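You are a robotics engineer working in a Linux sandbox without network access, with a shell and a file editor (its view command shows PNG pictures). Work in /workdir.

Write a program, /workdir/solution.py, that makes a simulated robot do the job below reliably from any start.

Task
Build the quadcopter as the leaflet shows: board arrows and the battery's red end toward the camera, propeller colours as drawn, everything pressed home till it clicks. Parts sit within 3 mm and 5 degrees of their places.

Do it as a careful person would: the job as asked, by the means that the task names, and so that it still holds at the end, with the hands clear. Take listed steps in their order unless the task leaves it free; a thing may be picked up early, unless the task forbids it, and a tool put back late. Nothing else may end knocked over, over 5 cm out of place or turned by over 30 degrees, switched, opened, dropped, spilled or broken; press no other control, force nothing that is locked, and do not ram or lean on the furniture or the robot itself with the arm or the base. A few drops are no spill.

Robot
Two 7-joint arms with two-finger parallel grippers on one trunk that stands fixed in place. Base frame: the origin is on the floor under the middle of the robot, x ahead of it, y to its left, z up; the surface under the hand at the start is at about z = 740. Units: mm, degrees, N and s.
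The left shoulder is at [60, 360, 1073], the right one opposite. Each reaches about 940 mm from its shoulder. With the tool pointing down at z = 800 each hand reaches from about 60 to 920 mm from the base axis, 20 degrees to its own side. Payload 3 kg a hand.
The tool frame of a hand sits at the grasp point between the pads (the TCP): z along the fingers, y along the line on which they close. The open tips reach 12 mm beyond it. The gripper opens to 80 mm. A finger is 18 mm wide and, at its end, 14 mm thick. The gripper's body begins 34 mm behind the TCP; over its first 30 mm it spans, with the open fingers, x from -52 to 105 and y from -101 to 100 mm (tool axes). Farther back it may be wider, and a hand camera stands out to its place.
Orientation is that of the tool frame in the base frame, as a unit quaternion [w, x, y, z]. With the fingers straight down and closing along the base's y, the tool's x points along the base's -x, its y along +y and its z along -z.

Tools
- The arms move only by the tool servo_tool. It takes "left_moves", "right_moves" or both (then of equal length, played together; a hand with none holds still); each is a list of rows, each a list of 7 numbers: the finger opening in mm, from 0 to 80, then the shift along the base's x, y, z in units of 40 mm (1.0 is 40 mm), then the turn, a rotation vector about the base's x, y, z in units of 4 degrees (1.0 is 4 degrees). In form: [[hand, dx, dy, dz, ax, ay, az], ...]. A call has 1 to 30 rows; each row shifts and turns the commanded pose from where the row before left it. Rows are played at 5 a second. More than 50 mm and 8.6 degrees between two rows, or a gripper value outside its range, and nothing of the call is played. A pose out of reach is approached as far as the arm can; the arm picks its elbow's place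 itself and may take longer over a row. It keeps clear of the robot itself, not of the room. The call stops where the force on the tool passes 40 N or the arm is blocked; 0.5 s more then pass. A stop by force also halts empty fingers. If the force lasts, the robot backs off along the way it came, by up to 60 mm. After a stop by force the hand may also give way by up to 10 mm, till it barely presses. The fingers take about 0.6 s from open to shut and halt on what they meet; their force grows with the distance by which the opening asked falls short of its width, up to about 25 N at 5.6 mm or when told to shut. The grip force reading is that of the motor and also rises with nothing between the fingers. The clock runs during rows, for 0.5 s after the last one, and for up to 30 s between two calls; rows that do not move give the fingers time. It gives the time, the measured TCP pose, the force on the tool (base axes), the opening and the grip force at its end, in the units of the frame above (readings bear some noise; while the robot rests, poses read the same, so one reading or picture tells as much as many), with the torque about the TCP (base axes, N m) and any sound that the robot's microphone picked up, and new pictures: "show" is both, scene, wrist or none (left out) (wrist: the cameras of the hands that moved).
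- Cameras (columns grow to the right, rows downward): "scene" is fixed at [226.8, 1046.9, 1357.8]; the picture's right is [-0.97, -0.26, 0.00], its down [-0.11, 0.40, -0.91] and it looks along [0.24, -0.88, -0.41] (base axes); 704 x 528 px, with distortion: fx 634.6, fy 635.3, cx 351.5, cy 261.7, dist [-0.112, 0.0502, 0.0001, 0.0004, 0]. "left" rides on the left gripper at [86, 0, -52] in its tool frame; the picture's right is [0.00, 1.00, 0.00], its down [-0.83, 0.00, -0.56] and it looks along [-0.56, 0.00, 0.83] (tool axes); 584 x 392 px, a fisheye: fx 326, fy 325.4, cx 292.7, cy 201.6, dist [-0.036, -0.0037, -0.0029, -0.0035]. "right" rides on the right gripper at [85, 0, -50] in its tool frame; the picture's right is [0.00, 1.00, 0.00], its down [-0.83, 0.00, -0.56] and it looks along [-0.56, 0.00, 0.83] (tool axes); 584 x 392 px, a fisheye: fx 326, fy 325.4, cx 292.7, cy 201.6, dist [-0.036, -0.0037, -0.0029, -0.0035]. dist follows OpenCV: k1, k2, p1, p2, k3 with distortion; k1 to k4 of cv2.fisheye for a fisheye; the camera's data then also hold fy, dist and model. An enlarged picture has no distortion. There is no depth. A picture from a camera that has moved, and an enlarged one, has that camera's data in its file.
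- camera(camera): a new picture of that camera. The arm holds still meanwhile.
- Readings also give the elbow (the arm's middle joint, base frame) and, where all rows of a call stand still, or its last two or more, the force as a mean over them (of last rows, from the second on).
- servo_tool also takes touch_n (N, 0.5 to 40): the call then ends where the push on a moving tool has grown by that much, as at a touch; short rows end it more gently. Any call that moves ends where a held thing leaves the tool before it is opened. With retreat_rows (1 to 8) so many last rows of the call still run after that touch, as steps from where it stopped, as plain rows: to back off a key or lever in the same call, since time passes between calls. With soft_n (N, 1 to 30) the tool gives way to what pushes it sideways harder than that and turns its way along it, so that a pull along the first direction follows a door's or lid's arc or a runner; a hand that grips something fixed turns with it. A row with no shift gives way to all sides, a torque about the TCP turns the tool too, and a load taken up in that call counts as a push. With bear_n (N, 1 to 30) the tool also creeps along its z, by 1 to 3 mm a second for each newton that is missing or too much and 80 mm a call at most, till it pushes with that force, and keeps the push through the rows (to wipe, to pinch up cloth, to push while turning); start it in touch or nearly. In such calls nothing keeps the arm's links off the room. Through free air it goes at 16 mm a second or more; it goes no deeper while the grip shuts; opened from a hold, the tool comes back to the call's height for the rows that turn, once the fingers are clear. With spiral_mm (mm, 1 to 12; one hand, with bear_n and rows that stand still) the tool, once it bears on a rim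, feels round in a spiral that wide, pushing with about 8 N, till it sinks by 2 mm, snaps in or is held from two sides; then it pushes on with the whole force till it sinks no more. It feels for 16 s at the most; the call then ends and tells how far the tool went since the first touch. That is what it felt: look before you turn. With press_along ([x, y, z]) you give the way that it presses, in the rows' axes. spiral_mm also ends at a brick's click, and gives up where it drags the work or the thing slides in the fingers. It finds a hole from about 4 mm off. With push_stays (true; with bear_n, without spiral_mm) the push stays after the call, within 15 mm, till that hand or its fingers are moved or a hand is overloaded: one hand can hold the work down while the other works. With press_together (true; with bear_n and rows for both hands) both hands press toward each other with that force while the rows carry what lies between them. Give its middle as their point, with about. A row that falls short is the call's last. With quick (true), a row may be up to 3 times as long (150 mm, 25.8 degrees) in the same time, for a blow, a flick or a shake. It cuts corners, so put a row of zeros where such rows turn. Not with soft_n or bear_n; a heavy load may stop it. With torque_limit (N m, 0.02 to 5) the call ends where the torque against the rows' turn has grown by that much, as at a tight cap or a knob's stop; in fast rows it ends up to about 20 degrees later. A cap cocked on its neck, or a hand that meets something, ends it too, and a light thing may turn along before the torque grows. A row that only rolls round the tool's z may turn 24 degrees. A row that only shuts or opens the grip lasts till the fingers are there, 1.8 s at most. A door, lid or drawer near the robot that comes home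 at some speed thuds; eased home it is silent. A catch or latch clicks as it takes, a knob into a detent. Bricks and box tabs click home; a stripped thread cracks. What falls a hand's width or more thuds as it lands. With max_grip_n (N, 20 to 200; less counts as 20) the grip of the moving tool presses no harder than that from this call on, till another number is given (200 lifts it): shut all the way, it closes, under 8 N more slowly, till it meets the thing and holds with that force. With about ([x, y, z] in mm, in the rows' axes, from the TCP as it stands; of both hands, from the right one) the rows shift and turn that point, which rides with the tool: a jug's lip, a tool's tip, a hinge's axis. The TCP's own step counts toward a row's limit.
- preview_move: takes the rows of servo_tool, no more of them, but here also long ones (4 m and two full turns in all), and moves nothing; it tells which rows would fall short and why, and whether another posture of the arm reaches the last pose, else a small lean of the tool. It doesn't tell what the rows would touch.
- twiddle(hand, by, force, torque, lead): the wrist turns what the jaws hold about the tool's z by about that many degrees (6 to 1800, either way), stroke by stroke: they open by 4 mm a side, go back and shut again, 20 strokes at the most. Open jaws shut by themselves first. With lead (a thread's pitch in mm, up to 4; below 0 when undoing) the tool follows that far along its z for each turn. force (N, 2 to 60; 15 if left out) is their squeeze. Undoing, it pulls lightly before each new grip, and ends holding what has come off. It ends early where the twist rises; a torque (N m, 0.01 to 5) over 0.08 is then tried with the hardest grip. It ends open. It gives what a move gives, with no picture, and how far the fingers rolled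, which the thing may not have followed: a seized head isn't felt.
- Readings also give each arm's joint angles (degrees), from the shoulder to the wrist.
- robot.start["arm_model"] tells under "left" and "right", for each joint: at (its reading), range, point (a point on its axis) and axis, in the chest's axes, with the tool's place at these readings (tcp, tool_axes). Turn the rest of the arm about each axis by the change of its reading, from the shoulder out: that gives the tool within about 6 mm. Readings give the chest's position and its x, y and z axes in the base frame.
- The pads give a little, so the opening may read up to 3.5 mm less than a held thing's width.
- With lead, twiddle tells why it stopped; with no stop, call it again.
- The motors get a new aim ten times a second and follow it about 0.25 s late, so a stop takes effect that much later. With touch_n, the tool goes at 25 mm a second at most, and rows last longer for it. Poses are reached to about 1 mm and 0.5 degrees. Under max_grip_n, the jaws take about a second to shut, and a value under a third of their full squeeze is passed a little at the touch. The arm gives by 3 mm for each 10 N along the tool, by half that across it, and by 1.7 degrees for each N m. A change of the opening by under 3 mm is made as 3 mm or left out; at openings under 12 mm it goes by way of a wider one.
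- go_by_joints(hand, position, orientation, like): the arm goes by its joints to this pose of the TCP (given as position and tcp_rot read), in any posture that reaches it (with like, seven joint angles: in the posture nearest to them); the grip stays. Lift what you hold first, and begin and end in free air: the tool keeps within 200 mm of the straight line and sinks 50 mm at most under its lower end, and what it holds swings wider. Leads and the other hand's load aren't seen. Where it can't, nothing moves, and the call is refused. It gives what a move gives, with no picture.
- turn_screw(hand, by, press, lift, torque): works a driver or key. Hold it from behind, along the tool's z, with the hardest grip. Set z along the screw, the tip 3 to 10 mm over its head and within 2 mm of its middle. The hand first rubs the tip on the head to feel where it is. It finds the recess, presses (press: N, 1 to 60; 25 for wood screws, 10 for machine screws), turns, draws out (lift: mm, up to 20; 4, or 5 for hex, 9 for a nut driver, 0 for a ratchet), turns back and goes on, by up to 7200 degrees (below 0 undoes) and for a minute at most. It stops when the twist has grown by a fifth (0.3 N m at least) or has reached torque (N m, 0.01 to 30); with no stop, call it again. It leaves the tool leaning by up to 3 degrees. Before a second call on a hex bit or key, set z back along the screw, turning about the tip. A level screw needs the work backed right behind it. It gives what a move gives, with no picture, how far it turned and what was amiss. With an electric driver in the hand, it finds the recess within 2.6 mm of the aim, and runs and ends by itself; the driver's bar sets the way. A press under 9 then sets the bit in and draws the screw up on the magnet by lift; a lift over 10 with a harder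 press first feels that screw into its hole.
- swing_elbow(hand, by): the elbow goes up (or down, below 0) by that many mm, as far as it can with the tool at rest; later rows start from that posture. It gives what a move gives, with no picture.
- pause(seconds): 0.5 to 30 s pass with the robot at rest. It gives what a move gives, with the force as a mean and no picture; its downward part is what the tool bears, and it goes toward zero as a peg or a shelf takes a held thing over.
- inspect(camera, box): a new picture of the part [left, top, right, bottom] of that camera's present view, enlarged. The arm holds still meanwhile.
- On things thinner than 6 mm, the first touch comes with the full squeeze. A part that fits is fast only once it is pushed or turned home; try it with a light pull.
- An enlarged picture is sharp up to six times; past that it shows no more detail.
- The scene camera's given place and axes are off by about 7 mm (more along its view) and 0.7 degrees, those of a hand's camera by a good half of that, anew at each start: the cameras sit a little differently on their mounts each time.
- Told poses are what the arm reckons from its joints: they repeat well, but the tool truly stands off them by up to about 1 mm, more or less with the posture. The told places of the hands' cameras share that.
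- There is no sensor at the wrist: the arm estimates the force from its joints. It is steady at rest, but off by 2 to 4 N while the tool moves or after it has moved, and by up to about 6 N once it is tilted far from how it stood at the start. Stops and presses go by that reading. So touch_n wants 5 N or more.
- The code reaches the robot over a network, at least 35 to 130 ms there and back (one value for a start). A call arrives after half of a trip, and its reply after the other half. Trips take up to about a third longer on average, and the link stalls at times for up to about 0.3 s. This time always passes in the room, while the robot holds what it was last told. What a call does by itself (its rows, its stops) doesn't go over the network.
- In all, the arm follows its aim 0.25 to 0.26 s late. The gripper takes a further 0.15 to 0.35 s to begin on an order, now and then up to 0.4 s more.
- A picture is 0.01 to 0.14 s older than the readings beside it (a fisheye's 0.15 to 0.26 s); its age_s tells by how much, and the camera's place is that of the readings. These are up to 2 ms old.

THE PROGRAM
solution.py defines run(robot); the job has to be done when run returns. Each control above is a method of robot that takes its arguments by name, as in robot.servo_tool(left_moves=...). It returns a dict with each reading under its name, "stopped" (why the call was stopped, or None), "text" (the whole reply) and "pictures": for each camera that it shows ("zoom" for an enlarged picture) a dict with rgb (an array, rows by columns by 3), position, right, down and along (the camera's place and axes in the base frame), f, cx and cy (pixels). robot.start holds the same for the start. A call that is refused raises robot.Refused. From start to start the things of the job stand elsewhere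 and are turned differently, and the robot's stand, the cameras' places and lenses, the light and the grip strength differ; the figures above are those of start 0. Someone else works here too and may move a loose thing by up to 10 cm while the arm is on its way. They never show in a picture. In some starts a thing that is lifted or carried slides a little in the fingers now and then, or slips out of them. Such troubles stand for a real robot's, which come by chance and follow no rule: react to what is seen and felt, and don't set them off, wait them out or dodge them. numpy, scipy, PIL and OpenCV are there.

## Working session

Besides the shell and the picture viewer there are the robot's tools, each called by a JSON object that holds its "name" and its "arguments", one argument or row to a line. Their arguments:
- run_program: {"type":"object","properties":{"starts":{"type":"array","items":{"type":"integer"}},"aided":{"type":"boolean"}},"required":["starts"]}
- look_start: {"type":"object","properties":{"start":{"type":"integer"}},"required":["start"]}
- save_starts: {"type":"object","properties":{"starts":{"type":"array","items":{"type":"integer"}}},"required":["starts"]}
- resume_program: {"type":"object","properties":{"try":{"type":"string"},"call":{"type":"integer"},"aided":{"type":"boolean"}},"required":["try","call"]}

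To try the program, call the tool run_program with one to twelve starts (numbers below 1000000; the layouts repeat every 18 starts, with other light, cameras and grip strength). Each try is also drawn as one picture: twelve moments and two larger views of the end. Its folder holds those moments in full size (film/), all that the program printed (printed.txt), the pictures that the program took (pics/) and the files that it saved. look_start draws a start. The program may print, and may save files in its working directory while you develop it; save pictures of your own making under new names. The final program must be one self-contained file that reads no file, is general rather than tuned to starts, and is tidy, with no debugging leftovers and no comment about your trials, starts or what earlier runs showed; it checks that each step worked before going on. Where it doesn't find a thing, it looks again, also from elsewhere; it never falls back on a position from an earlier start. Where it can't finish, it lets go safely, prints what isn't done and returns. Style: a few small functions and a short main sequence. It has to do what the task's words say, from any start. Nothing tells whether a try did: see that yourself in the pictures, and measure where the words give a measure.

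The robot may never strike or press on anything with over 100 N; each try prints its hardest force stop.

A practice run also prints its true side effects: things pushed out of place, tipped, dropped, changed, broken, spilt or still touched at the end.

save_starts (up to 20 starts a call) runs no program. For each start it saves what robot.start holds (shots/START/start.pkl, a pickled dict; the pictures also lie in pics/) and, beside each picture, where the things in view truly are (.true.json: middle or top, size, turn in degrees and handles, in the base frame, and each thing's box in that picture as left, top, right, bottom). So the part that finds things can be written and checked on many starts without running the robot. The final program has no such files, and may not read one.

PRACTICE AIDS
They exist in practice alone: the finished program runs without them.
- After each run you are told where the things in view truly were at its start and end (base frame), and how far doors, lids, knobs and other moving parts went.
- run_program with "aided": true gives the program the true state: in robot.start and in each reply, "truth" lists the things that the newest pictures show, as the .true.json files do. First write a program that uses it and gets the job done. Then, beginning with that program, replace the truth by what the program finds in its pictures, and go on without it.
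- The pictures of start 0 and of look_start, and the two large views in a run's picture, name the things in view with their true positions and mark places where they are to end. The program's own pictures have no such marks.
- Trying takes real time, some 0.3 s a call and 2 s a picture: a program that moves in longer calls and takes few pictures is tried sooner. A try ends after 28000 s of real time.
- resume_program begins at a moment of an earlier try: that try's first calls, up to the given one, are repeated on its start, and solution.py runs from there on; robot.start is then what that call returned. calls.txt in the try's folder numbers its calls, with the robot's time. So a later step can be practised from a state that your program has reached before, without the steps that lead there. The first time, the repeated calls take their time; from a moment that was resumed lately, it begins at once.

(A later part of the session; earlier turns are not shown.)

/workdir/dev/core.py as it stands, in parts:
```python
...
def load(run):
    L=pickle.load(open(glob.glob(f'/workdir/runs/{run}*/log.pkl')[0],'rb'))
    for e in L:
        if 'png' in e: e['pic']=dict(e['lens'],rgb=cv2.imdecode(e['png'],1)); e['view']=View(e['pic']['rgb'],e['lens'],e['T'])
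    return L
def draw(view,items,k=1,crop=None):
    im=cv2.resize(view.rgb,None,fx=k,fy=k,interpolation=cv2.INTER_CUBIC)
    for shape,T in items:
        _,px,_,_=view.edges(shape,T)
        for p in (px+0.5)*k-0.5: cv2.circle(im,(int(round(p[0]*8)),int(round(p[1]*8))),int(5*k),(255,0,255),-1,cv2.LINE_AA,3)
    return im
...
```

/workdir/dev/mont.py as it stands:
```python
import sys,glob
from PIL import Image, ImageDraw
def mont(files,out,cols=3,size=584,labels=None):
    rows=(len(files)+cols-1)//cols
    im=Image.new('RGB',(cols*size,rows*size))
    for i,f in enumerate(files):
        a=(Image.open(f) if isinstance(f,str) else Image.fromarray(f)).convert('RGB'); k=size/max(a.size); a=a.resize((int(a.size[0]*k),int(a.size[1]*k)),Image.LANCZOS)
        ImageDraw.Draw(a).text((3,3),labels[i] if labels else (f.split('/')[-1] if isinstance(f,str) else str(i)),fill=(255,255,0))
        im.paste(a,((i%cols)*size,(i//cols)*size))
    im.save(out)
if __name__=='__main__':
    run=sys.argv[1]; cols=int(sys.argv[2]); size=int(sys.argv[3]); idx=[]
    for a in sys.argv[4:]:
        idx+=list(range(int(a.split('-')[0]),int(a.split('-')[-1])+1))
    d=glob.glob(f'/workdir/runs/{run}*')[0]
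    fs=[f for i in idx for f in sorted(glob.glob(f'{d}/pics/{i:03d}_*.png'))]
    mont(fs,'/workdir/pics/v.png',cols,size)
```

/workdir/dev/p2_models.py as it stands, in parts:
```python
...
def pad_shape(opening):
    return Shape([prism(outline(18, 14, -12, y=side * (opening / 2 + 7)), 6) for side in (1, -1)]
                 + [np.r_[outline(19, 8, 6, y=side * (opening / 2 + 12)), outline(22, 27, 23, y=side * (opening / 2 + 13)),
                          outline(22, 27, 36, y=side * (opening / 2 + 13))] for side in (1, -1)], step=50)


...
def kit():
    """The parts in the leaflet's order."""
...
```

```bash
cd /workdir; cat dev/devlog.py dev/core.py dev/e5.py dev/c1.py; cat runs/007_start7/printed.txt
```

```text
# ---- development logging
import pickle as _pk, time as _time
np.set_printoptions(precision=2, suppress=True, linewidth=170)
LOG=[]
def desc(T): return np.r_[T[:3,3],Rotation.from_matrix(T[:3,:3]).as_euler('ZYX',degrees=True)]
class Spy:
    def __init__(s,r): s._r=r; s.start=r.start; s.Refused=r.Refused; s.n=0; s.truth={}; s.clock=0; s.note(r.start)
    def note(s,rep):
        if rep.get('truth'): s.truth=rep['truth']
        s.clock=rep.get('clock',s.clock)
    def __getattr__(s,name):
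        f=getattr(s._r,name)
        def g(**k):
            rep=f(**k); s.n+=1; s.note(rep)
            for p in rep.get('pictures',{}).values(): p['call']=s.n
            return rep
        return g
def keep(tag,view,**k):
    LOG.append(dict(tag=tag,png=cv2.imencode('.png',view.rgb)[1],lens={a:b for a,b in view.lens.items() if a!='rgb'},T=view.T,**k))
def savelog(): _pk.dump(LOG,open('log.pkl','wb'))
import glob,pickle,os
for f in ['p0_head','p1_geometry','p2_models','p3_vision','p4_arm']: exec(open(f'/workdir/dev/{f}.py').read())
np.set_printoptions(precision=2, suppress=True, linewidth=170)
told=camera_pose
def load(run):
    L=pickle.load(open(glob.glob(f'/workdir/runs/{run}*/log.pkl')[0],'rb'))
    for e in L:
        if 'png' in e: e['pic']=dict(e['lens'],rgb=cv2.imdecode(e['png'],1)); e['view']=View(e['pic']['rgb'],e['lens'],e['T'])
    return L
def draw(view,items,k=1,crop=None):
    im=cv2.resize(view.rgb,None,fx=k,fy=k,interpolation=cv2.INTER_CUBIC)
    for shape,T in items:
        _,px,_,_=view.edges(shape,T)
        for p in (px+0.5)*k-0.5: cv2.circle(im,(int(round(p[0]*8)),int(round(p[1]*8))),int(5*k),(255,0,255),-1,cv2.LINE_AA,3)
    return im
def desc(T):
    e=Rotation.from_matrix(T[:3,:3]).as_euler('ZYX',degrees=True); return np.r_[T[:3,3],e]
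from mont import mont
def ball(c,r): return np.asarray(c)+r*np.r_[np.eye(3),-np.eye(3),[[.7,.7,0],[.7,-.7,0],[-.7,.7,0],[-.7,-.7,0]]]
def around(shape,T,m): return np.vstack([apply(T,shape.corners)+d for d in m*np.r_[np.eye(3),-np.eye(3)]])
def run(robot):
    robot=Spy(robot); L,R=arms=[Arm(robot,'left'),Arm(robot,'right')]
    L.correction=twist([0.94,-0.76,1.03,*np.radians([0.5,-0.14,-0.04])]); R.correction=twist([0.93,3.31,-1.12,*np.radians([0.07,-0.09,-0.1])])
    home=lambda a: pose(330,a.sign*370,1150,0)
    for a in arms: a.move(pose(*a.T[:2,3],1120),home(a))
    P=kit(); W=dict(F=pose(607.1,116.7,740,166.6)); done=[]
    def built():
        return Shape(FRAME.solids+[apply(p.seat,s) for p in done for s in p.shape.solids],FRAME.lines+[apply(p.seat,s) for p in done for s in p.shape.lines],1.5)
    def say(tag,a,r,goal):
        extra=[l for l in r['text'].split('\n') if not l.startswith(('left','right','chest','clock'))]
        print('   ',tag,'d',a.T[:3,3]-goal[:3,3],'F',a.force,'w',a.width,r['stopped'],extra,[k for k in r if k not in robot.start and not k.startswith(('left','right'))])
    def job(a,p,T,G,turn=0,lift=50):
        print('==',p.name); w=p.holds[0][2]
        H=T@G; a.move(pose(z=120)@H,pose(z=45)@H,opening=w+12,rest=1)
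        v=a.picture(around(p.shape,T,10)); sc,T=search(v,p.shape,[T@pose(yaw=y) for y in(-3,0,3)],6)[0]; T,q=refine([v],p.shape,T,[3,3,.5,.2,.2,3] if p.name!='aerial' else [3,3,3,3,3,.01]); keep('pick '+p.name,v,fit=T,hand=a.T,width=a.width); print('   found',round(sc,2),round(q,2),desc(T))
        H=T@G; a.move(pose(z=20)@H); r=a.move(H,touch_n=10,rest=1); say('down',a,r,H); r=a.grip(0); say('shut',a,r,H); G=inv(T)@a.T
        goal=W['F']@p.seat@pose(yaw=turn)@G; up=lambda T:pose(z=860-T[2,3])@T
        a.move(up(H),up(goal),pose(z=p.entry+20)@goal,rest=1); B=built()
        for k in range(2):
            T0=a.T@inv(G); v=a.picture(around(p.shape,T0,6)); T0=a.T@inv(G); T,q=refine([v],p.shape,T0,[2,2,2,2,2,2],(2,1.2,.7,.4,.25)); keep('held '+p.name,v,fit=T,hand=a.T,width=a.width,start=T0); print('   held',round(q,2),desc(inv(T0)@T)); G=inv(T)@a.T
            v=a.picture(apply(W['F'],B.corners),[(p.shape,T)]); F,q=refine([v],B,W['F'],[3,3,.7,.2,.2,2],(3,2,1.2,.7,.5)); keep('frame',v,fit=F,hand=a.T,width=a.width,done=len(done)); print('   frame',round(q,2),desc(F)); W['F']=F
            S=W['F']@p.seat@pose(yaw=turn); goal=S@G
            if k==0: r=a.move(pose(z=p.entry+5)@goal,rest=1); say('hover',a,r,goal)
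        a.move(pose(z=p.entry+2)@goal); r=a.move(pose(z=3)@goal,touch_n=8,rest=2); say('in',a,r,goal)
        for z in (2,1,0,-1,-2,-3.5,-5,-7,-9):
            r=a.move(pose(z=z)@goal,rest=2); say(f'z{z}',a,r,goal)
            if r['stopped'] or a.force[2]>28: break
        r=a.move(pose(z=0)@goal,rest=1); say('back',a,r,goal)
        r=a.grip(w+8); say('open',a,r,goal); a.move(pose(z=40)@goal,rest=1)
        v=a.picture(around(p.shape,S,25)); F,q=refine([v],B,W['F'],[2,2,.7,.2,.2,1]); T,q2=refine([View(v.rgb,v.lens,v.T,v.blockers+[(B,F)])],p.shape,S,[1,1,2,1,1,2]); keep('seated '+p.name,v,fit=T,hand=a.T,width=a.width); print('   seated',round(q,2),round(q2,2),desc(inv(F@p.seat@pose(yaw=turn))@T))
        done.append(p); a.move(pose(z=120)@goal)
    g=lambda p,yaw,t=0: pose(z=p.tip+12,yaw=yaw)
    job(L,P[0],pose(451.8,-18,740,57.3),g(P[0],180))
    job(L,P[1],pose(415.5,-88.6,740,112.3),g(P[1],180))
    job(L,P[3],pose(522.7,302.5,740,169),g(P[3],180))
    job(L,P[5],pose(398,117,740,0),g(P[5],0),180)
    savelog()
from core import *
import time
def solve(told_poses,seen,F):
    marks=np.array([(x,y,22.) for x,y in CUPS]+[(0,0,120)])
    def res(v):
        G=F@twist([v[6],v[7],v[8],0,0,v[9]])
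        return np.r_[np.concatenate([(apply(c@twist(v[:6])@s,marks)-apply(G,marks)).ravel() for c,s in zip(told_poses,seen)]),2*(G[2,3]-TABLE),0.05*v[:3]]
    r=least_squares(res,np.zeros(10),loss='soft_l1',f_scale=0.7,x_scale=[1,1,1,.005,.005,.005,1,1,1,.01]); v=r.x
    return twist(v[:6]),F@twist([v[6],v[7],v[8],0,0,v[9]]),np.sqrt(np.mean(r.fun**2))
if __name__=='__main__':
  L=load('006'); out={}
  for side in ('left','right'):
    E=[e for e in L if e['tag']=='calib' and e['side']==side]; f=E[0]['true']; F=pose(*f['centre'][:2],740,f['yaw'])@pose(4); seen=[]
    for e in E:
        t=time.time(); v=e['view']; sc,T=search(v,FRAME,[F@pose(yaw=a) for a in (-2,0,2)],12,1.0)[0]; t1=time.time()
        T,q=refine([v],FRAME,T,[5,5,5,2,2,2],(3,2,1.2,0.7,0.5)); print(side,round(sc,2),desc(T),round(q,2),round(t1-t,2),round(time.time()-t1,2)); seen.append(inv(v.T)@T)
    X,G,r=solve([e['T'] for e in E],seen,F); print(untwist(X)*[1,1,1,57.3,57.3,57.3],desc(G),r); out[side]=X
  pickle.dump(out,open('X7.pkl','wb'))
== green board
   found 0.65 0.93 [451.88 -19.01 740.09  57.4   -0.    -0.04]
    down d [ 0.63 -0.3  -0.69] F [-1.1 -0.4  0. ] w 50.0 None [] []
    shut d [ 0.63 -0.2  -0.79] F [-0.9 -0.4  0.1] w 37.0 None [] []
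   held 0.29 [-0.43  0.06 -1.23  0.25 -0.56 -0.51]
   frame 0.82 [607.28 116.26 740.13 166.64  -0.02   0.01]
    hover d [ 1.04  0.52 29.34] F [-0.5 -1.   0.5] w 36.6 None [] []
   held 0.33 [ 0.21 -0.21 -0.43  0.01 -0.39 -1.31]
   frame 0.83 [606.96 116.33 740.12 166.63  -0.01   0.02]
    in d [-0.08 -0.61  3.84] F [-1.3 -0.5  4.4] w 36.6 None [] []
    z2 d [ 0.12 -0.71  3.84] F [-1.7 -0.4  5.3] w 36.6 None [] []
    z1 d [ 0.32 -0.71  3.34] F [-2.2 -1.7  8.2] w 36.6 None [] []
    z0 d [ 0.42 -0.11  3.24] F [-1.6 -2.4 10.7] w 36.6 None [] []
    z-1 d [ 0.72 -0.61  2.24] F [-2.3 -2.3 13. ] w 36.6 None [] []
    z-2 d [ 0.72 -0.51  2.14] F [-3.4 -1.9 15.3] w 36.6 None [] []
    z-3.5 d [ 1.12 -0.41  0.44] F [-3.2 -2.1 24.9] w 36.6 None [] []
    z-5 d [ 1.32 -0.91 -0.26] F [-2.7 -1.2 34. ] w 37.0 None [] []
    back d [ 1.22 -0.81 -0.26] F [ 0.  -3.8 33. ] w 37.0 None [] []
    open d [ 1.22 -0.61 -0.16] F [ 0.3 -2.6  1.8] w 45.9 None [] []
   seated 0.82 0.9 [-0.07  0.04 -0.06 -0.07 -0.03  0.03]
== purple board
   found 0.77 0.96 [415.98 -89.5  739.87 112.45   0.02  -0.01]
    down d [-0.68 -0.11 -0.17] F [-0.4 -2.1  1.2] w 50.0 None [] []
    shut d [-0.68 -0.11  0.03] F [-0.5 -2.   1.1] w 37.0 None [] []
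   held 0.82 [ 0.38  1.06  0.41 -0.17 -0.01  0.17]
   frame 0.85 [606.47 116.11 740.16 166.4   -0.01  -0.01]
    hover d [-0.11 -0.56 20.22] F [-0.2 -2.1  1.1] w 37.0 None [] []
   held 0.83 [ 0.02  0.    0.01  0.01 -0.02 -0.01]
   frame 0.85 [606.59 116.36 740.15 166.44   0.01   0.01]
    in d [ 0.16 -0.4   2.75] F [-0.2 -1.2  0.3] w 37.0 None [] []
    z2 d [ 0.16 -0.6   1.95] F [-0.5 -1.4  0.6] w 37.0 None [] []
    z1 d [ 0.26 -0.6   1.65] F [-0.1 -1.2  2.1] w 37.0 None [] []
    z0 d [ 0.46 -0.3   1.65] F [-1.  -2.   4.8] w 37.0 None [] []
    z-1 d [ 0.36 -0.3   1.55] F [ 0.1 -0.8  6.7] w 37.0 None [] []
    z-2 d [ 0.26 -0.2   1.55] F [-0.5 -2.2  8.6] w 37.0 None [] []
    z-3.5 d [ 0.16 -0.1   0.25] F [-3.   0.5 13.5] w 37.0 None ['heard: snap'] ['heard']
    z-5 d [ 0.26 -0.1   0.25] F [-4.7 -0.4 17.5] w 37.0 None [] []
    z-7 d [ 0.46 -0.2  -0.25] F [-9.8  2.9 32.5] w 37.0 None [] []
    back d [ 0.56 -0.2  -0.25] F [-9.7  2.8 32.4] w 37.0 None [] []
    open d [ 1.26  0.2  -0.35] F [ 0.1 -0.6 -0.5] w 46.2 None [] []
   seated 0.69 0.84 [-0.04  0.01  0.25  0.16 -0.    0.02]
== battery
   found 0.94 0.99 [522.87 302.63 739.87 168.87  -0.    -0.01]
    down d [ 0.63  0.27 -0.07] F [ 0.2 -1.6  1. ] w 38.1 None [] []
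    shut d [ 0.73  0.27 -0.17] F [ 0.3 -1.6  1.1] w 25.5 None [] []
   held 0.93 [-0.11 -0.01  0.13 -0.05 -0.11 -0.02]
   frame 0.84 [607.49 116.06 740.21 166.52   0.03   0.  ]
    hover d [-0.28  0.56 10.47] F [ 0.4 -1.9 -0.3] w 25.5 None [] []
   held 0.92 [ 0.22  0.02  0.2   0.01  0.08 -0.02]
   frame 0.85 [607.65 116.08 740.08 166.51   0.03   0.01]
    in d [0.21 0.17 2.61] F [ 1.2 -0.1  1. ] w 25.5 None [] []
    z2 d [0.21 0.17 2.61] F [ 1.3 -0.1  1. ] w 25.5 None [] []
    z1 d [0.41 0.17 1.51] F [ 1.2 -0.2  2.2] w 25.5 None [] []
    z0 d [0.41 0.17 1.51] F [-0.4  0.4  5.3] w 25.5 None [] []
    z-1 d [0.41 0.07 1.41] F [-1.2  0.9  7.5] w 25.5 None [] []
    z-2 d [0.51 0.07 1.31] F [-3.1  1.8 11.7] w 25.5 None [] []
    z-3.5 d [ 0.61 -0.03  1.31] F [-4.8  2.4 15.6] w 25.5 None [] []
    z-5 d [ 0.61 -0.13  0.21] F [-6.8  4.2 24.8] w 25.5 None ['heard: snap'] ['heard']
    z-7 d [ 1.81 -0.13 -0.19] F [-0.1 -0.9  1.1] w 25.5 stopped in row 3 (left hand): the force on the tool passed its limit at 40 N (the readings are from after the stop); the commanded pose is now the measured one ['stops so far: 1, the hardest at 40 N', 'stopped in row 3 (left hand): the force on the tool passed its limit at 40 N (the readings are from after the stop); the commanded pose is now the measured one'] ['stops so far', 'stopped in row 3 (left hand)']
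    back d [ 0.01  0.07 -0.09] F [0.2 0.2 1.3] w 25.5 None ['stops so far: 1, the hardest at 40 N'] ['stops so far']
    open d [ 0.11 -0.03 -1.19] F [-0.1 -1.3  0.4] w 34.4 None ['stops so far: 1, the hardest at 40 N'] ['stops so far']
   seated 0.73 0.87 [-0.2   0.   -0.04  0.05  0.19 -0.06]
== motor
   found 0.75 0.93 [398.79 117.44 739.12   0.22  -0.06  -0.05]
    down d [-0.37 -0.75 -0.02] F [-0.1 -1.2  1.3] w 40.3 None ['stops so far: 1, the hardest at 40 N'] ['stops so far']
    shut d [-0.07 -0.75 -0.02] F [ 0.  -1.4  1.2] w 26.3 None ['stops so far: 1, the hardest at 40 N'] ['stops so far']
   held 0.9 [ 1.98 -0.95  0.15  0.09 -0.56  0.77]
   frame 0.86 [607.05 116.01 740.23 166.63  -0.01   0.03]
    hover d [ 0.17 -0.16 10.66] F [ 0.2 -1.4 -0.1] w 26.3 None ['stops so far: 1, the hardest at 40 N'] ['stops so far']
   held 0.88 [ 0.05 -0.02 -0.05  0.04 -0.02 -0.04]
   frame 0.84 [607.44 116.06 740.26 166.63   0.01   0.01]
    in d [ 0.45 -0.13  4.14] F [-0.2 -3.   3.5] w 26.3 None ['stops so far: 1, the hardest at 40 N'] ['stops so far']
    z2 d [ 0.55 -0.13  4.14] F [-1.7 -1.5  6.3] w 26.3 None ['stops so far: 1, the hardest at 40 N'] ['stops so far']
    z1 d [ 0.55 -0.23  4.04] F [-0.3 -1.6  8. ] w 26.3 None ['stops so far: 1, the hardest at 40 N'] ['stops so far']
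    z0 d [ 0.95 -0.53  3.24] F [-0.2 -1.9 10.1] w 26.3 None ['stops so far: 1, the hardest at 40 N'] ['stops so far']
    z-1 d [1.15 0.37 0.04] F [ 1.9 -1.5  7.3] w 26.3 None ['stops so far: 1, the hardest at 40 N'] ['stops so far']
    z-2 d [ 1.05  0.17 -0.26] F [ 1.9 -1.3  9.1] w 26.3 None ['stops so far: 1, the hardest at 40 N'] ['stops so far']
    z-3.5 d [ 1.05  0.37 -0.66] F [ 0.2 -0.1 13.4] w 26.3 None ['stops so far: 1, the hardest at 40 N'] ['stops so far']
    z-5 d [ 0.95  0.27 -1.16] F [-0.8  2.6 17.4] w 26.6 None ['heard: snap', 'stops so far: 1, the hardest at 40 N'] ['heard', 'stops so far']
    z-7 d [ 0.95  0.17 -1.16] F [-2.   3.1 23.2] w 26.6 None ['stops so far: 1, the hardest at 40 N'] ['stops so far']
    z-9 d [ 1.75 -0.23 -0.06] F [-0.3 -2.8  4.3] w 26.3 stopped in row 2 (left hand): the force on the tool passed its limit at 44 N (the readings are from after the stop); the commanded pose is now the measured one ['heard: pop', 'stops so far: 2, the hardest at 44 N', 'stopped in row 2 (left hand): the force on the tool passed its limit at 44 N (the readings are from after the stop); the commanded pose is now the measured one'] ['heard', 'stops so far', 'stopped in row 2 (left hand)']
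    back d [ 0.55 -0.23 -0.26] F [ 1.5 -2.1  6.4] w 26.3 None ['stops so far: 2, the hardest at 44 N'] ['stops so far']
    open d [ 0.55 -0.13 -0.16] F [ 0.2 -2.   1.9] w 36.3 None ['stops so far: 2, the hardest at 44 N'] ['stops so far']
   seated 0.82 0.96 [ 1.43  0.09 -0.06  0.7  -0.57 -0.05]
```

```bash
cd /workdir; ls runs/007_start7 runs/007_start7/pics | head -80; head -c 5000 runs/007_start7/calls.txt
```

```text
runs/007_start7:
calls.txt
film
film.png
log.pkl
pics
printed.txt
solution.py

runs/007_start7/pics:
000_left.json
000_left.png
000_right.json
000_right.png
000_scene.json
000_scene.png
005_zoom.json
005_zoom.png
012_zoom.json
012_zoom.png
013_zoom.json
013_zoom.png
015_zoom.json
015_zoom.png
016_zoom.json
016_zoom.png
032_zoom.json
032_zoom.png
035_zoom.json
035_zoom.png
042_zoom.json
042_zoom.png
043_zoom.json
043_zoom.png
045_zoom.json
045_zoom.png
046_zoom.json
046_zoom.png
063_zoom.json
063_zoom.png
067_zoom.json
067_zoom.png
073_zoom.json
073_zoom.png
074_zoom.json
074_zoom.png
076_zoom.json
076_zoom.png
077_zoom.json
077_zoom.png
094_zoom.json
094_zoom.png
097_zoom.json
097_zoom.png
104_zoom.json
104_zoom.png
105_zoom.json
105_zoom.png
107_zoom.json
107_zoom.png
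108_zoom.json
108_zoom.png
126_zoom.json
126_zoom.png
1 2.4 s servo_tool
2 5.4 s servo_tool
3 10.2 s servo_tool
4 10.3 s inspect
5 11.2 s servo_tool
6 12.8 s servo_tool
7 14.5 s servo_tool
8 19.5 s servo_tool
9 19.6 s inspect
10 19.8 s inspect
11 21.1 s servo_tool
12 21.2 s inspect
13 21.4 s inspect
14 22.4 s servo_tool
15 24.4 s servo_tool
16 25.6 s servo_tool
17 26.8 s servo_tool
18 28.0 s servo_tool
19 29.2 s servo_tool
20 30.4 s servo_tool
21 31.6 s servo_tool
22 32.8 s servo_tool
23 33.8 s servo_tool
24 35.8 s servo_tool
25 37.0 s servo_tool
26 37.1 s inspect
27 38.5 s servo_tool
28 41.5 s servo_tool
29 41.6 s inspect
30 42.5 s servo_tool
31 44.1 s servo_tool
32 45.8 s servo_tool
33 49.2 s servo_tool
34 49.3 s inspect
35 49.5 s inspect
36 50.9 s servo_tool
37 51.0 s inspect
38 51.2 s inspect
39 52.3 s servo_tool
40 53.9 s servo_tool
41 55.1 s servo_tool
42 56.3 s servo_tool
43 57.5 s servo_tool
44 58.7 s servo_tool
45 59.9 s servo_tool
46 61.1 s servo_tool
47 62.3 s servo_tool
48 63.5 s servo_tool
49 64.5 s servo_tool
50 66.6 s servo_tool
51 67.8 s servo_tool
52 67.9 s inspect
53 69.4 s servo_tool
54 71.6 s servo_tool
55 71.7 s inspect
56 72.6 s servo_tool
57 74.2 s servo_tool
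58 75.4 s servo_tool
59 78.4 s servo_tool
60 78.5 s inspect
61 78.6 s inspect
62 80.1 s servo_tool
63 80.2 s inspect
64 80.3 s inspect
65 81.6 s servo_tool
66 82.8 s servo_tool
67 84.0 s servo_tool
68 85.2 s servo_tool
69 86.4 s servo_tool
70 87.6 s servo_tool
71 88.8 s servo_tool
72 90.0 s servo_tool
73 91.2 s servo_tool
74 92.2 s servo_tool
75 93.2 s servo_tool
76 94.9 s servo_tool
77 96.1 s servo_tool
78 96.2 s inspect
79 97.7 s servo_tool
80 100.3 s servo_tool
81 100.4 s inspect
82 101.3 s servo_tool
83 102.9 s servo_tool
84 104.1 s servo_tool
85 106.7 s servo_tool
86 106.8 s inspect
87 107.0 s inspect
88 108.5 s servo_tool
89 108.6 s inspect
90 108.7 s inspect
91 110.0 s servo_tool
92 111.2 s servo_tool
93 112.4 s servo_tool
94 113.6 s servo_tool
95 114.8 s servo_tool
96 116.0 s servo_tool
97 117.2 s servo_tool
98 118.4 s servo_tool
99 119.6 s servo_tool
100 120.8 s servo_tool
101 121.8 s servo_tool
102 122.8 s servo_tool
103 124.7 s servo_tool
104 125.9 s servo_tool
105 126.0 s inspect
106 127.6 s servo_tool
```

```bash
cd /workdir/dev; cat mont.py; cat > t1.py <<'E'
from core import *
L=load('007'); K={p.name:p for p in kit()}
ims=[]
for e in L:
    if e['tag'].startswith('held') :
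        p=K[e['tag'][5:]]; v=e['view']; v.blockers=[(pad_shape(e['width']),e['hand'])]
        ims.append(draw(v,[(p.shape,e['fit'])],1))
mont([ims[i] for i in (0,1,2,4,6,7)],3) if False else None
import inspect; print(inspect.signature(mont)); print([i.shape for i in ims])
E
python3 t1.py
```

```text
import sys,glob
from PIL import Image, ImageDraw
def mont(files,out,cols=3,size=584,labels=None):
    rows=(len(files)+cols-1)//cols
    im=Image.new('RGB',(cols*size,rows*size))
    for i,f in enumerate(files):
        a=(Image.open(f) if isinstance(f,str) else Image.fromarray(f)).convert('RGB'); k=size/max(a.size); a=a.resize((int(a.size[0]*k),int(a.size[1]*k)),Image.LANCZOS)
        ImageDraw.Draw(a).text((3,3),labels[i] if labels else (f.split('/')[-1] if isinstance(f,str) else str(i)),fill=(255,255,0))
        im.paste(a,((i%cols)*size,(i//cols)*size))
    im.save(out)
if __name__=='__main__':
    run=sys.argv[1]; cols=int(sys.argv[2]); size=int(sys.argv[3]); idx=[]
    for a in sys.argv[4:]:
        idx+=list(range(int(a.split('-')[0]),int(a.split('-')[-1])+1))
    d=glob.glob(f'/workdir/runs/{run}*')[0]
    fs=[f for i in idx for f in sorted(glob.glob(f'{d}/pics/{i:03d}_*.png'))]
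    mont(fs,'/workdir/pics/v.png',cols,size)
(files, out, cols=3, size=584, labels=None)
[(584, 584, 3), (584, 584, 3), (584, 584, 3), (584, 584, 3), (584, 584, 3), (584, 584, 3), (584, 584, 3), (584, 584, 3)]
```

```bash
cd /workdir/dev; cat >> t1.py <<'E'
mont([ims[i] for i in (0,1,2,6)],'/workdir/pics/v.png',2,584)
E
python3 t1.py >/dev/null
```

```text
(no output)
```

View /workdir/pics/v.png

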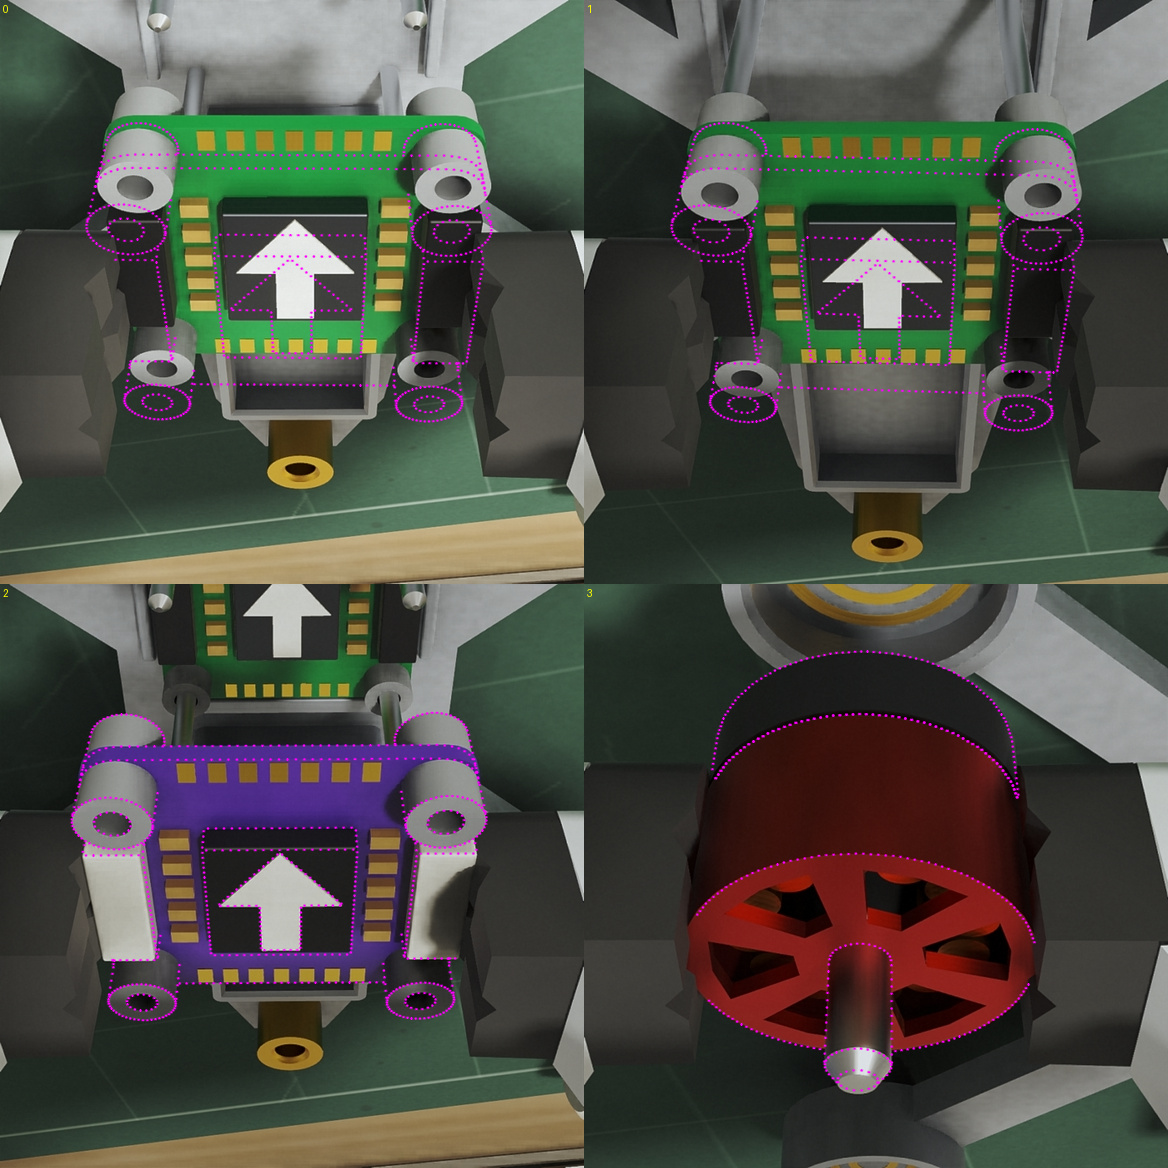

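```bash
cd /workdir; cat tab.py; python3 - <<'E'
import json,glob
f=sorted(glob.glob('shots/7/pics/*.true.json')); print(f)
d=json.load(open(f[-1])); print(type(d)); print(json.dumps(d)[:2500])
E
cat dev/e4.py
```

```text
import json,pickle,glob
for s in range(18):
    T={}
    for c in ['scene','left','right']:
        for t in json.load(open(f'shots/{s}/pics/000_{c}.true.json'))['things']:
            T[(t['name'],tuple(t['centre']))]=t
    d=pickle.load(open(f'shots/{s}/start.pkl','rb'))
    print(s,len(T),'L',d['left_position'],'R',d['right_position'],'chest',d['chest position'])
    print('   ','; '.join(f"{k[0].split()[-1] if 'board' not in k[0] and 'prop' not in k[0] else k[0].split()[0]} {int(k[1][0])},{int(k[1][1])},{int(t['yaw'])}" for k,t in sorted(T.items())))
['shots/7/pics/000_left.true.json', 'shots/7/pics/000_right.true.json', 'shots/7/pics/000_scene.true.json']
<class 'dict'>
{"time_s": 0.0, "things": [{"name": "quadcopter frame", "centre": [611.0, 116.0, 760.0], "size": [192.0, 198.0, 41.0], "yaw": 167.0, "tilt": 0, "foot_top_z": [740.0, 781.0], "box": [217, 217, 345, 336]}, {"name": "green motor board", "centre": [452.0, -18.0, 745.0], "size": [38.0, 38.0, 10.0], "yaw": 57.0, "tilt": 0, "foot_top_z": [740.0, 750.0], "box": [344, 348, 372, 376]}, {"name": "purple flight board", "centre": [416.0, -89.0, 745.0], "size": [38.0, 38.0, 10.0], "yaw": 112.0, "tilt": 0, "foot_top_z": [740.0, 750.0], "box": [385, 369, 412, 396]}, {"name": "black camera", "centre": [804.0, -101.0, 751.0], "size": [27.0, 19.0, 22.0], "yaw": 58.0, "tilt": 0, "foot_top_z": [740.0, 762.0], "box": [391, 165, 408, 181]}, {"name": "yellow flight battery", "centre": [523.0, 303.0, 750.0], "size": [70.0, 26.0, 21.0], "yaw": 169.0, "tilt": 0, "foot_top_z": [740.0, 761.0], "box": [172, 303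, 191, 315]}, {"name": "red canopy", "centre": [598.0, -303.0, 755.0], "size": [57.0, 51.0, 31.0], "yaw": -21.0, "tilt": 0, "foot_top_z": [740.0, 771.0]}, {"name": "white aerial", "centre": [775.0, 187.0, 747.0], "size": [18.0, 18.0, 71.0], "yaw": -11.0, "tilt": 85, "foot_top_z": [733.0, 761.0], "box": [229, 181, 264, 201]}, {"name": "quadcopter motor", "centre": [398.0, 117.0, 754.0], "size": [28.0, 28.0, 29.0], "yaw": 39.0, "tilt": 0, "foot_top_z": [740.0, 769.0], "box": [271, 386, 289, 403]}, {"name": "quadcopter motor", "centre": [391.0, 278.0, 754.0], "size": [28.0, 28.0, 29.0], "yaw": 152.0, "tilt": 0, "foot_top_z": [740.0, 769.0], "box": [180, 391, 198, 407]}, {"name": "quadcopter motor", "centre": [525.0, -331.0, 754.0], "size": [28.0, 28.0, 29.0], "yaw": -64.0, "tilt": 0, "foot_top_z": [740.0, 769.0], "box": [523, 309, 541, 326]}, {"name": "quadcopter motor", "centre": [447.0, 283.0, 754.0], "size": [28.0, 28.0, 29.0], "yaw": -134.0, "tilt": 0, "foot_top_z": [740.0, 769.0], "box": [178, 358, 197, 374]}, {"name": "orange propeller", "centre": [525.0, -104.0, 768.0], "size": [102.0, 19.0, 9.0], "yaw": -85.0, "tilt": 0, "foot_top_z": [764.0, 773.0], "box": [377, 314, 423, 324]}, {"name": "orange propeller", "centre": [631.0, 375.0, 768.0], "size": [102.0, 19.0, 9.0], "yaw": -108.0, "tilt": 0, "foot_top_z": [764.0, 773.0], "box": [114, 252, 165, 274]}, {"name": "blue propeller", "centre": [580.0, -103.0, 768.0], "size": [102.0, 19.0, 9.0], "yaw": -86.0, "tilt": 0, "foot_top_z": [764.0, 773.0], "box": [376, 283, 400, 294]}, {"name": "blue propeller", "centre": [684.0, 363.0, 
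def ball(c,r): return np.asarray(c)+r*np.array([[1,0,0],[-1,0,0],[0,1,0],[0,-1,0],[0,0,1],[0,0,-1],[.7,.7,0],[.7,-.7,0],[-.7,.7,0],[-.7,-.7,0]])
def run(robot):
    robot=Spy(robot); arms=[Arm(robot,'left'),Arm(robot,'right')]
    truth={}
    def note():
        for t in robot.truth: truth[(t['name'],tuple(t['centre']))]=t
    note()
    home=lambda a: pose(330,a.sign*370,1150,0)
    for a in arms: a.move(pose(*a.T[:2,3],1120),home(a))
    for a in arms:
        for x,y in [(390,290),(620,290),(620,70),(390,70)]:
            a.move(pose(x+40,a.sign*y-(40 if a.sign<0 else 0),1080,0,22),rest=1); v=a.picture(); note(); keep('survey',v,side=a.side,hand=a.T,truth=robot.truth)
            if y==290 or x==620:
              for t in list(robot.truth):
                c=np.array(t['centre']); px=v.project(c)
                if 'peg' not in t['name'] and (c[0]>600)==(x>600) and c[1]*a.sign>0 and y==290 and 'frame' not in t['name']:
                    keep('far '+t['name'],a.picture(ball(c,max(t['size'])/2+18)),side=a.side,hand=a.T,true=t)
        f=[t for t in truth.values() if 'frame' in t['name']][0]; F=pose(*f['centre'][:2],740,f['yaw'])@pose(4)
        rad=np.degrees(np.arctan2(*(F[:3,3]-a.shoulder)[1::-1]))
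        for yaw,pitch in [(0,15),(70,0),(-10,-15),(-85,0)]:
            T=a.facing(F[:3,3]+[0,0,16],rad+a.sign*yaw,pitch,250); print(a.side,yaw,pitch,np.array(a.posture(T)[:3]),a.ease(T))
            r=a.move(T,rest=1); print('   ',r['stopped'],r[a.side+'_joint angles'],desc(a.T)-desc(T))
            keep('calib',a.picture(apply(F,FRAME.corners*1.15)),side=a.side,hand=a.T,true=f)
        a.move(home(a))
    LOG.append(dict(tag='truth',truth=list(truth.values()),mounts={a.side:a.mount for a in arms}))
    savelog()
```

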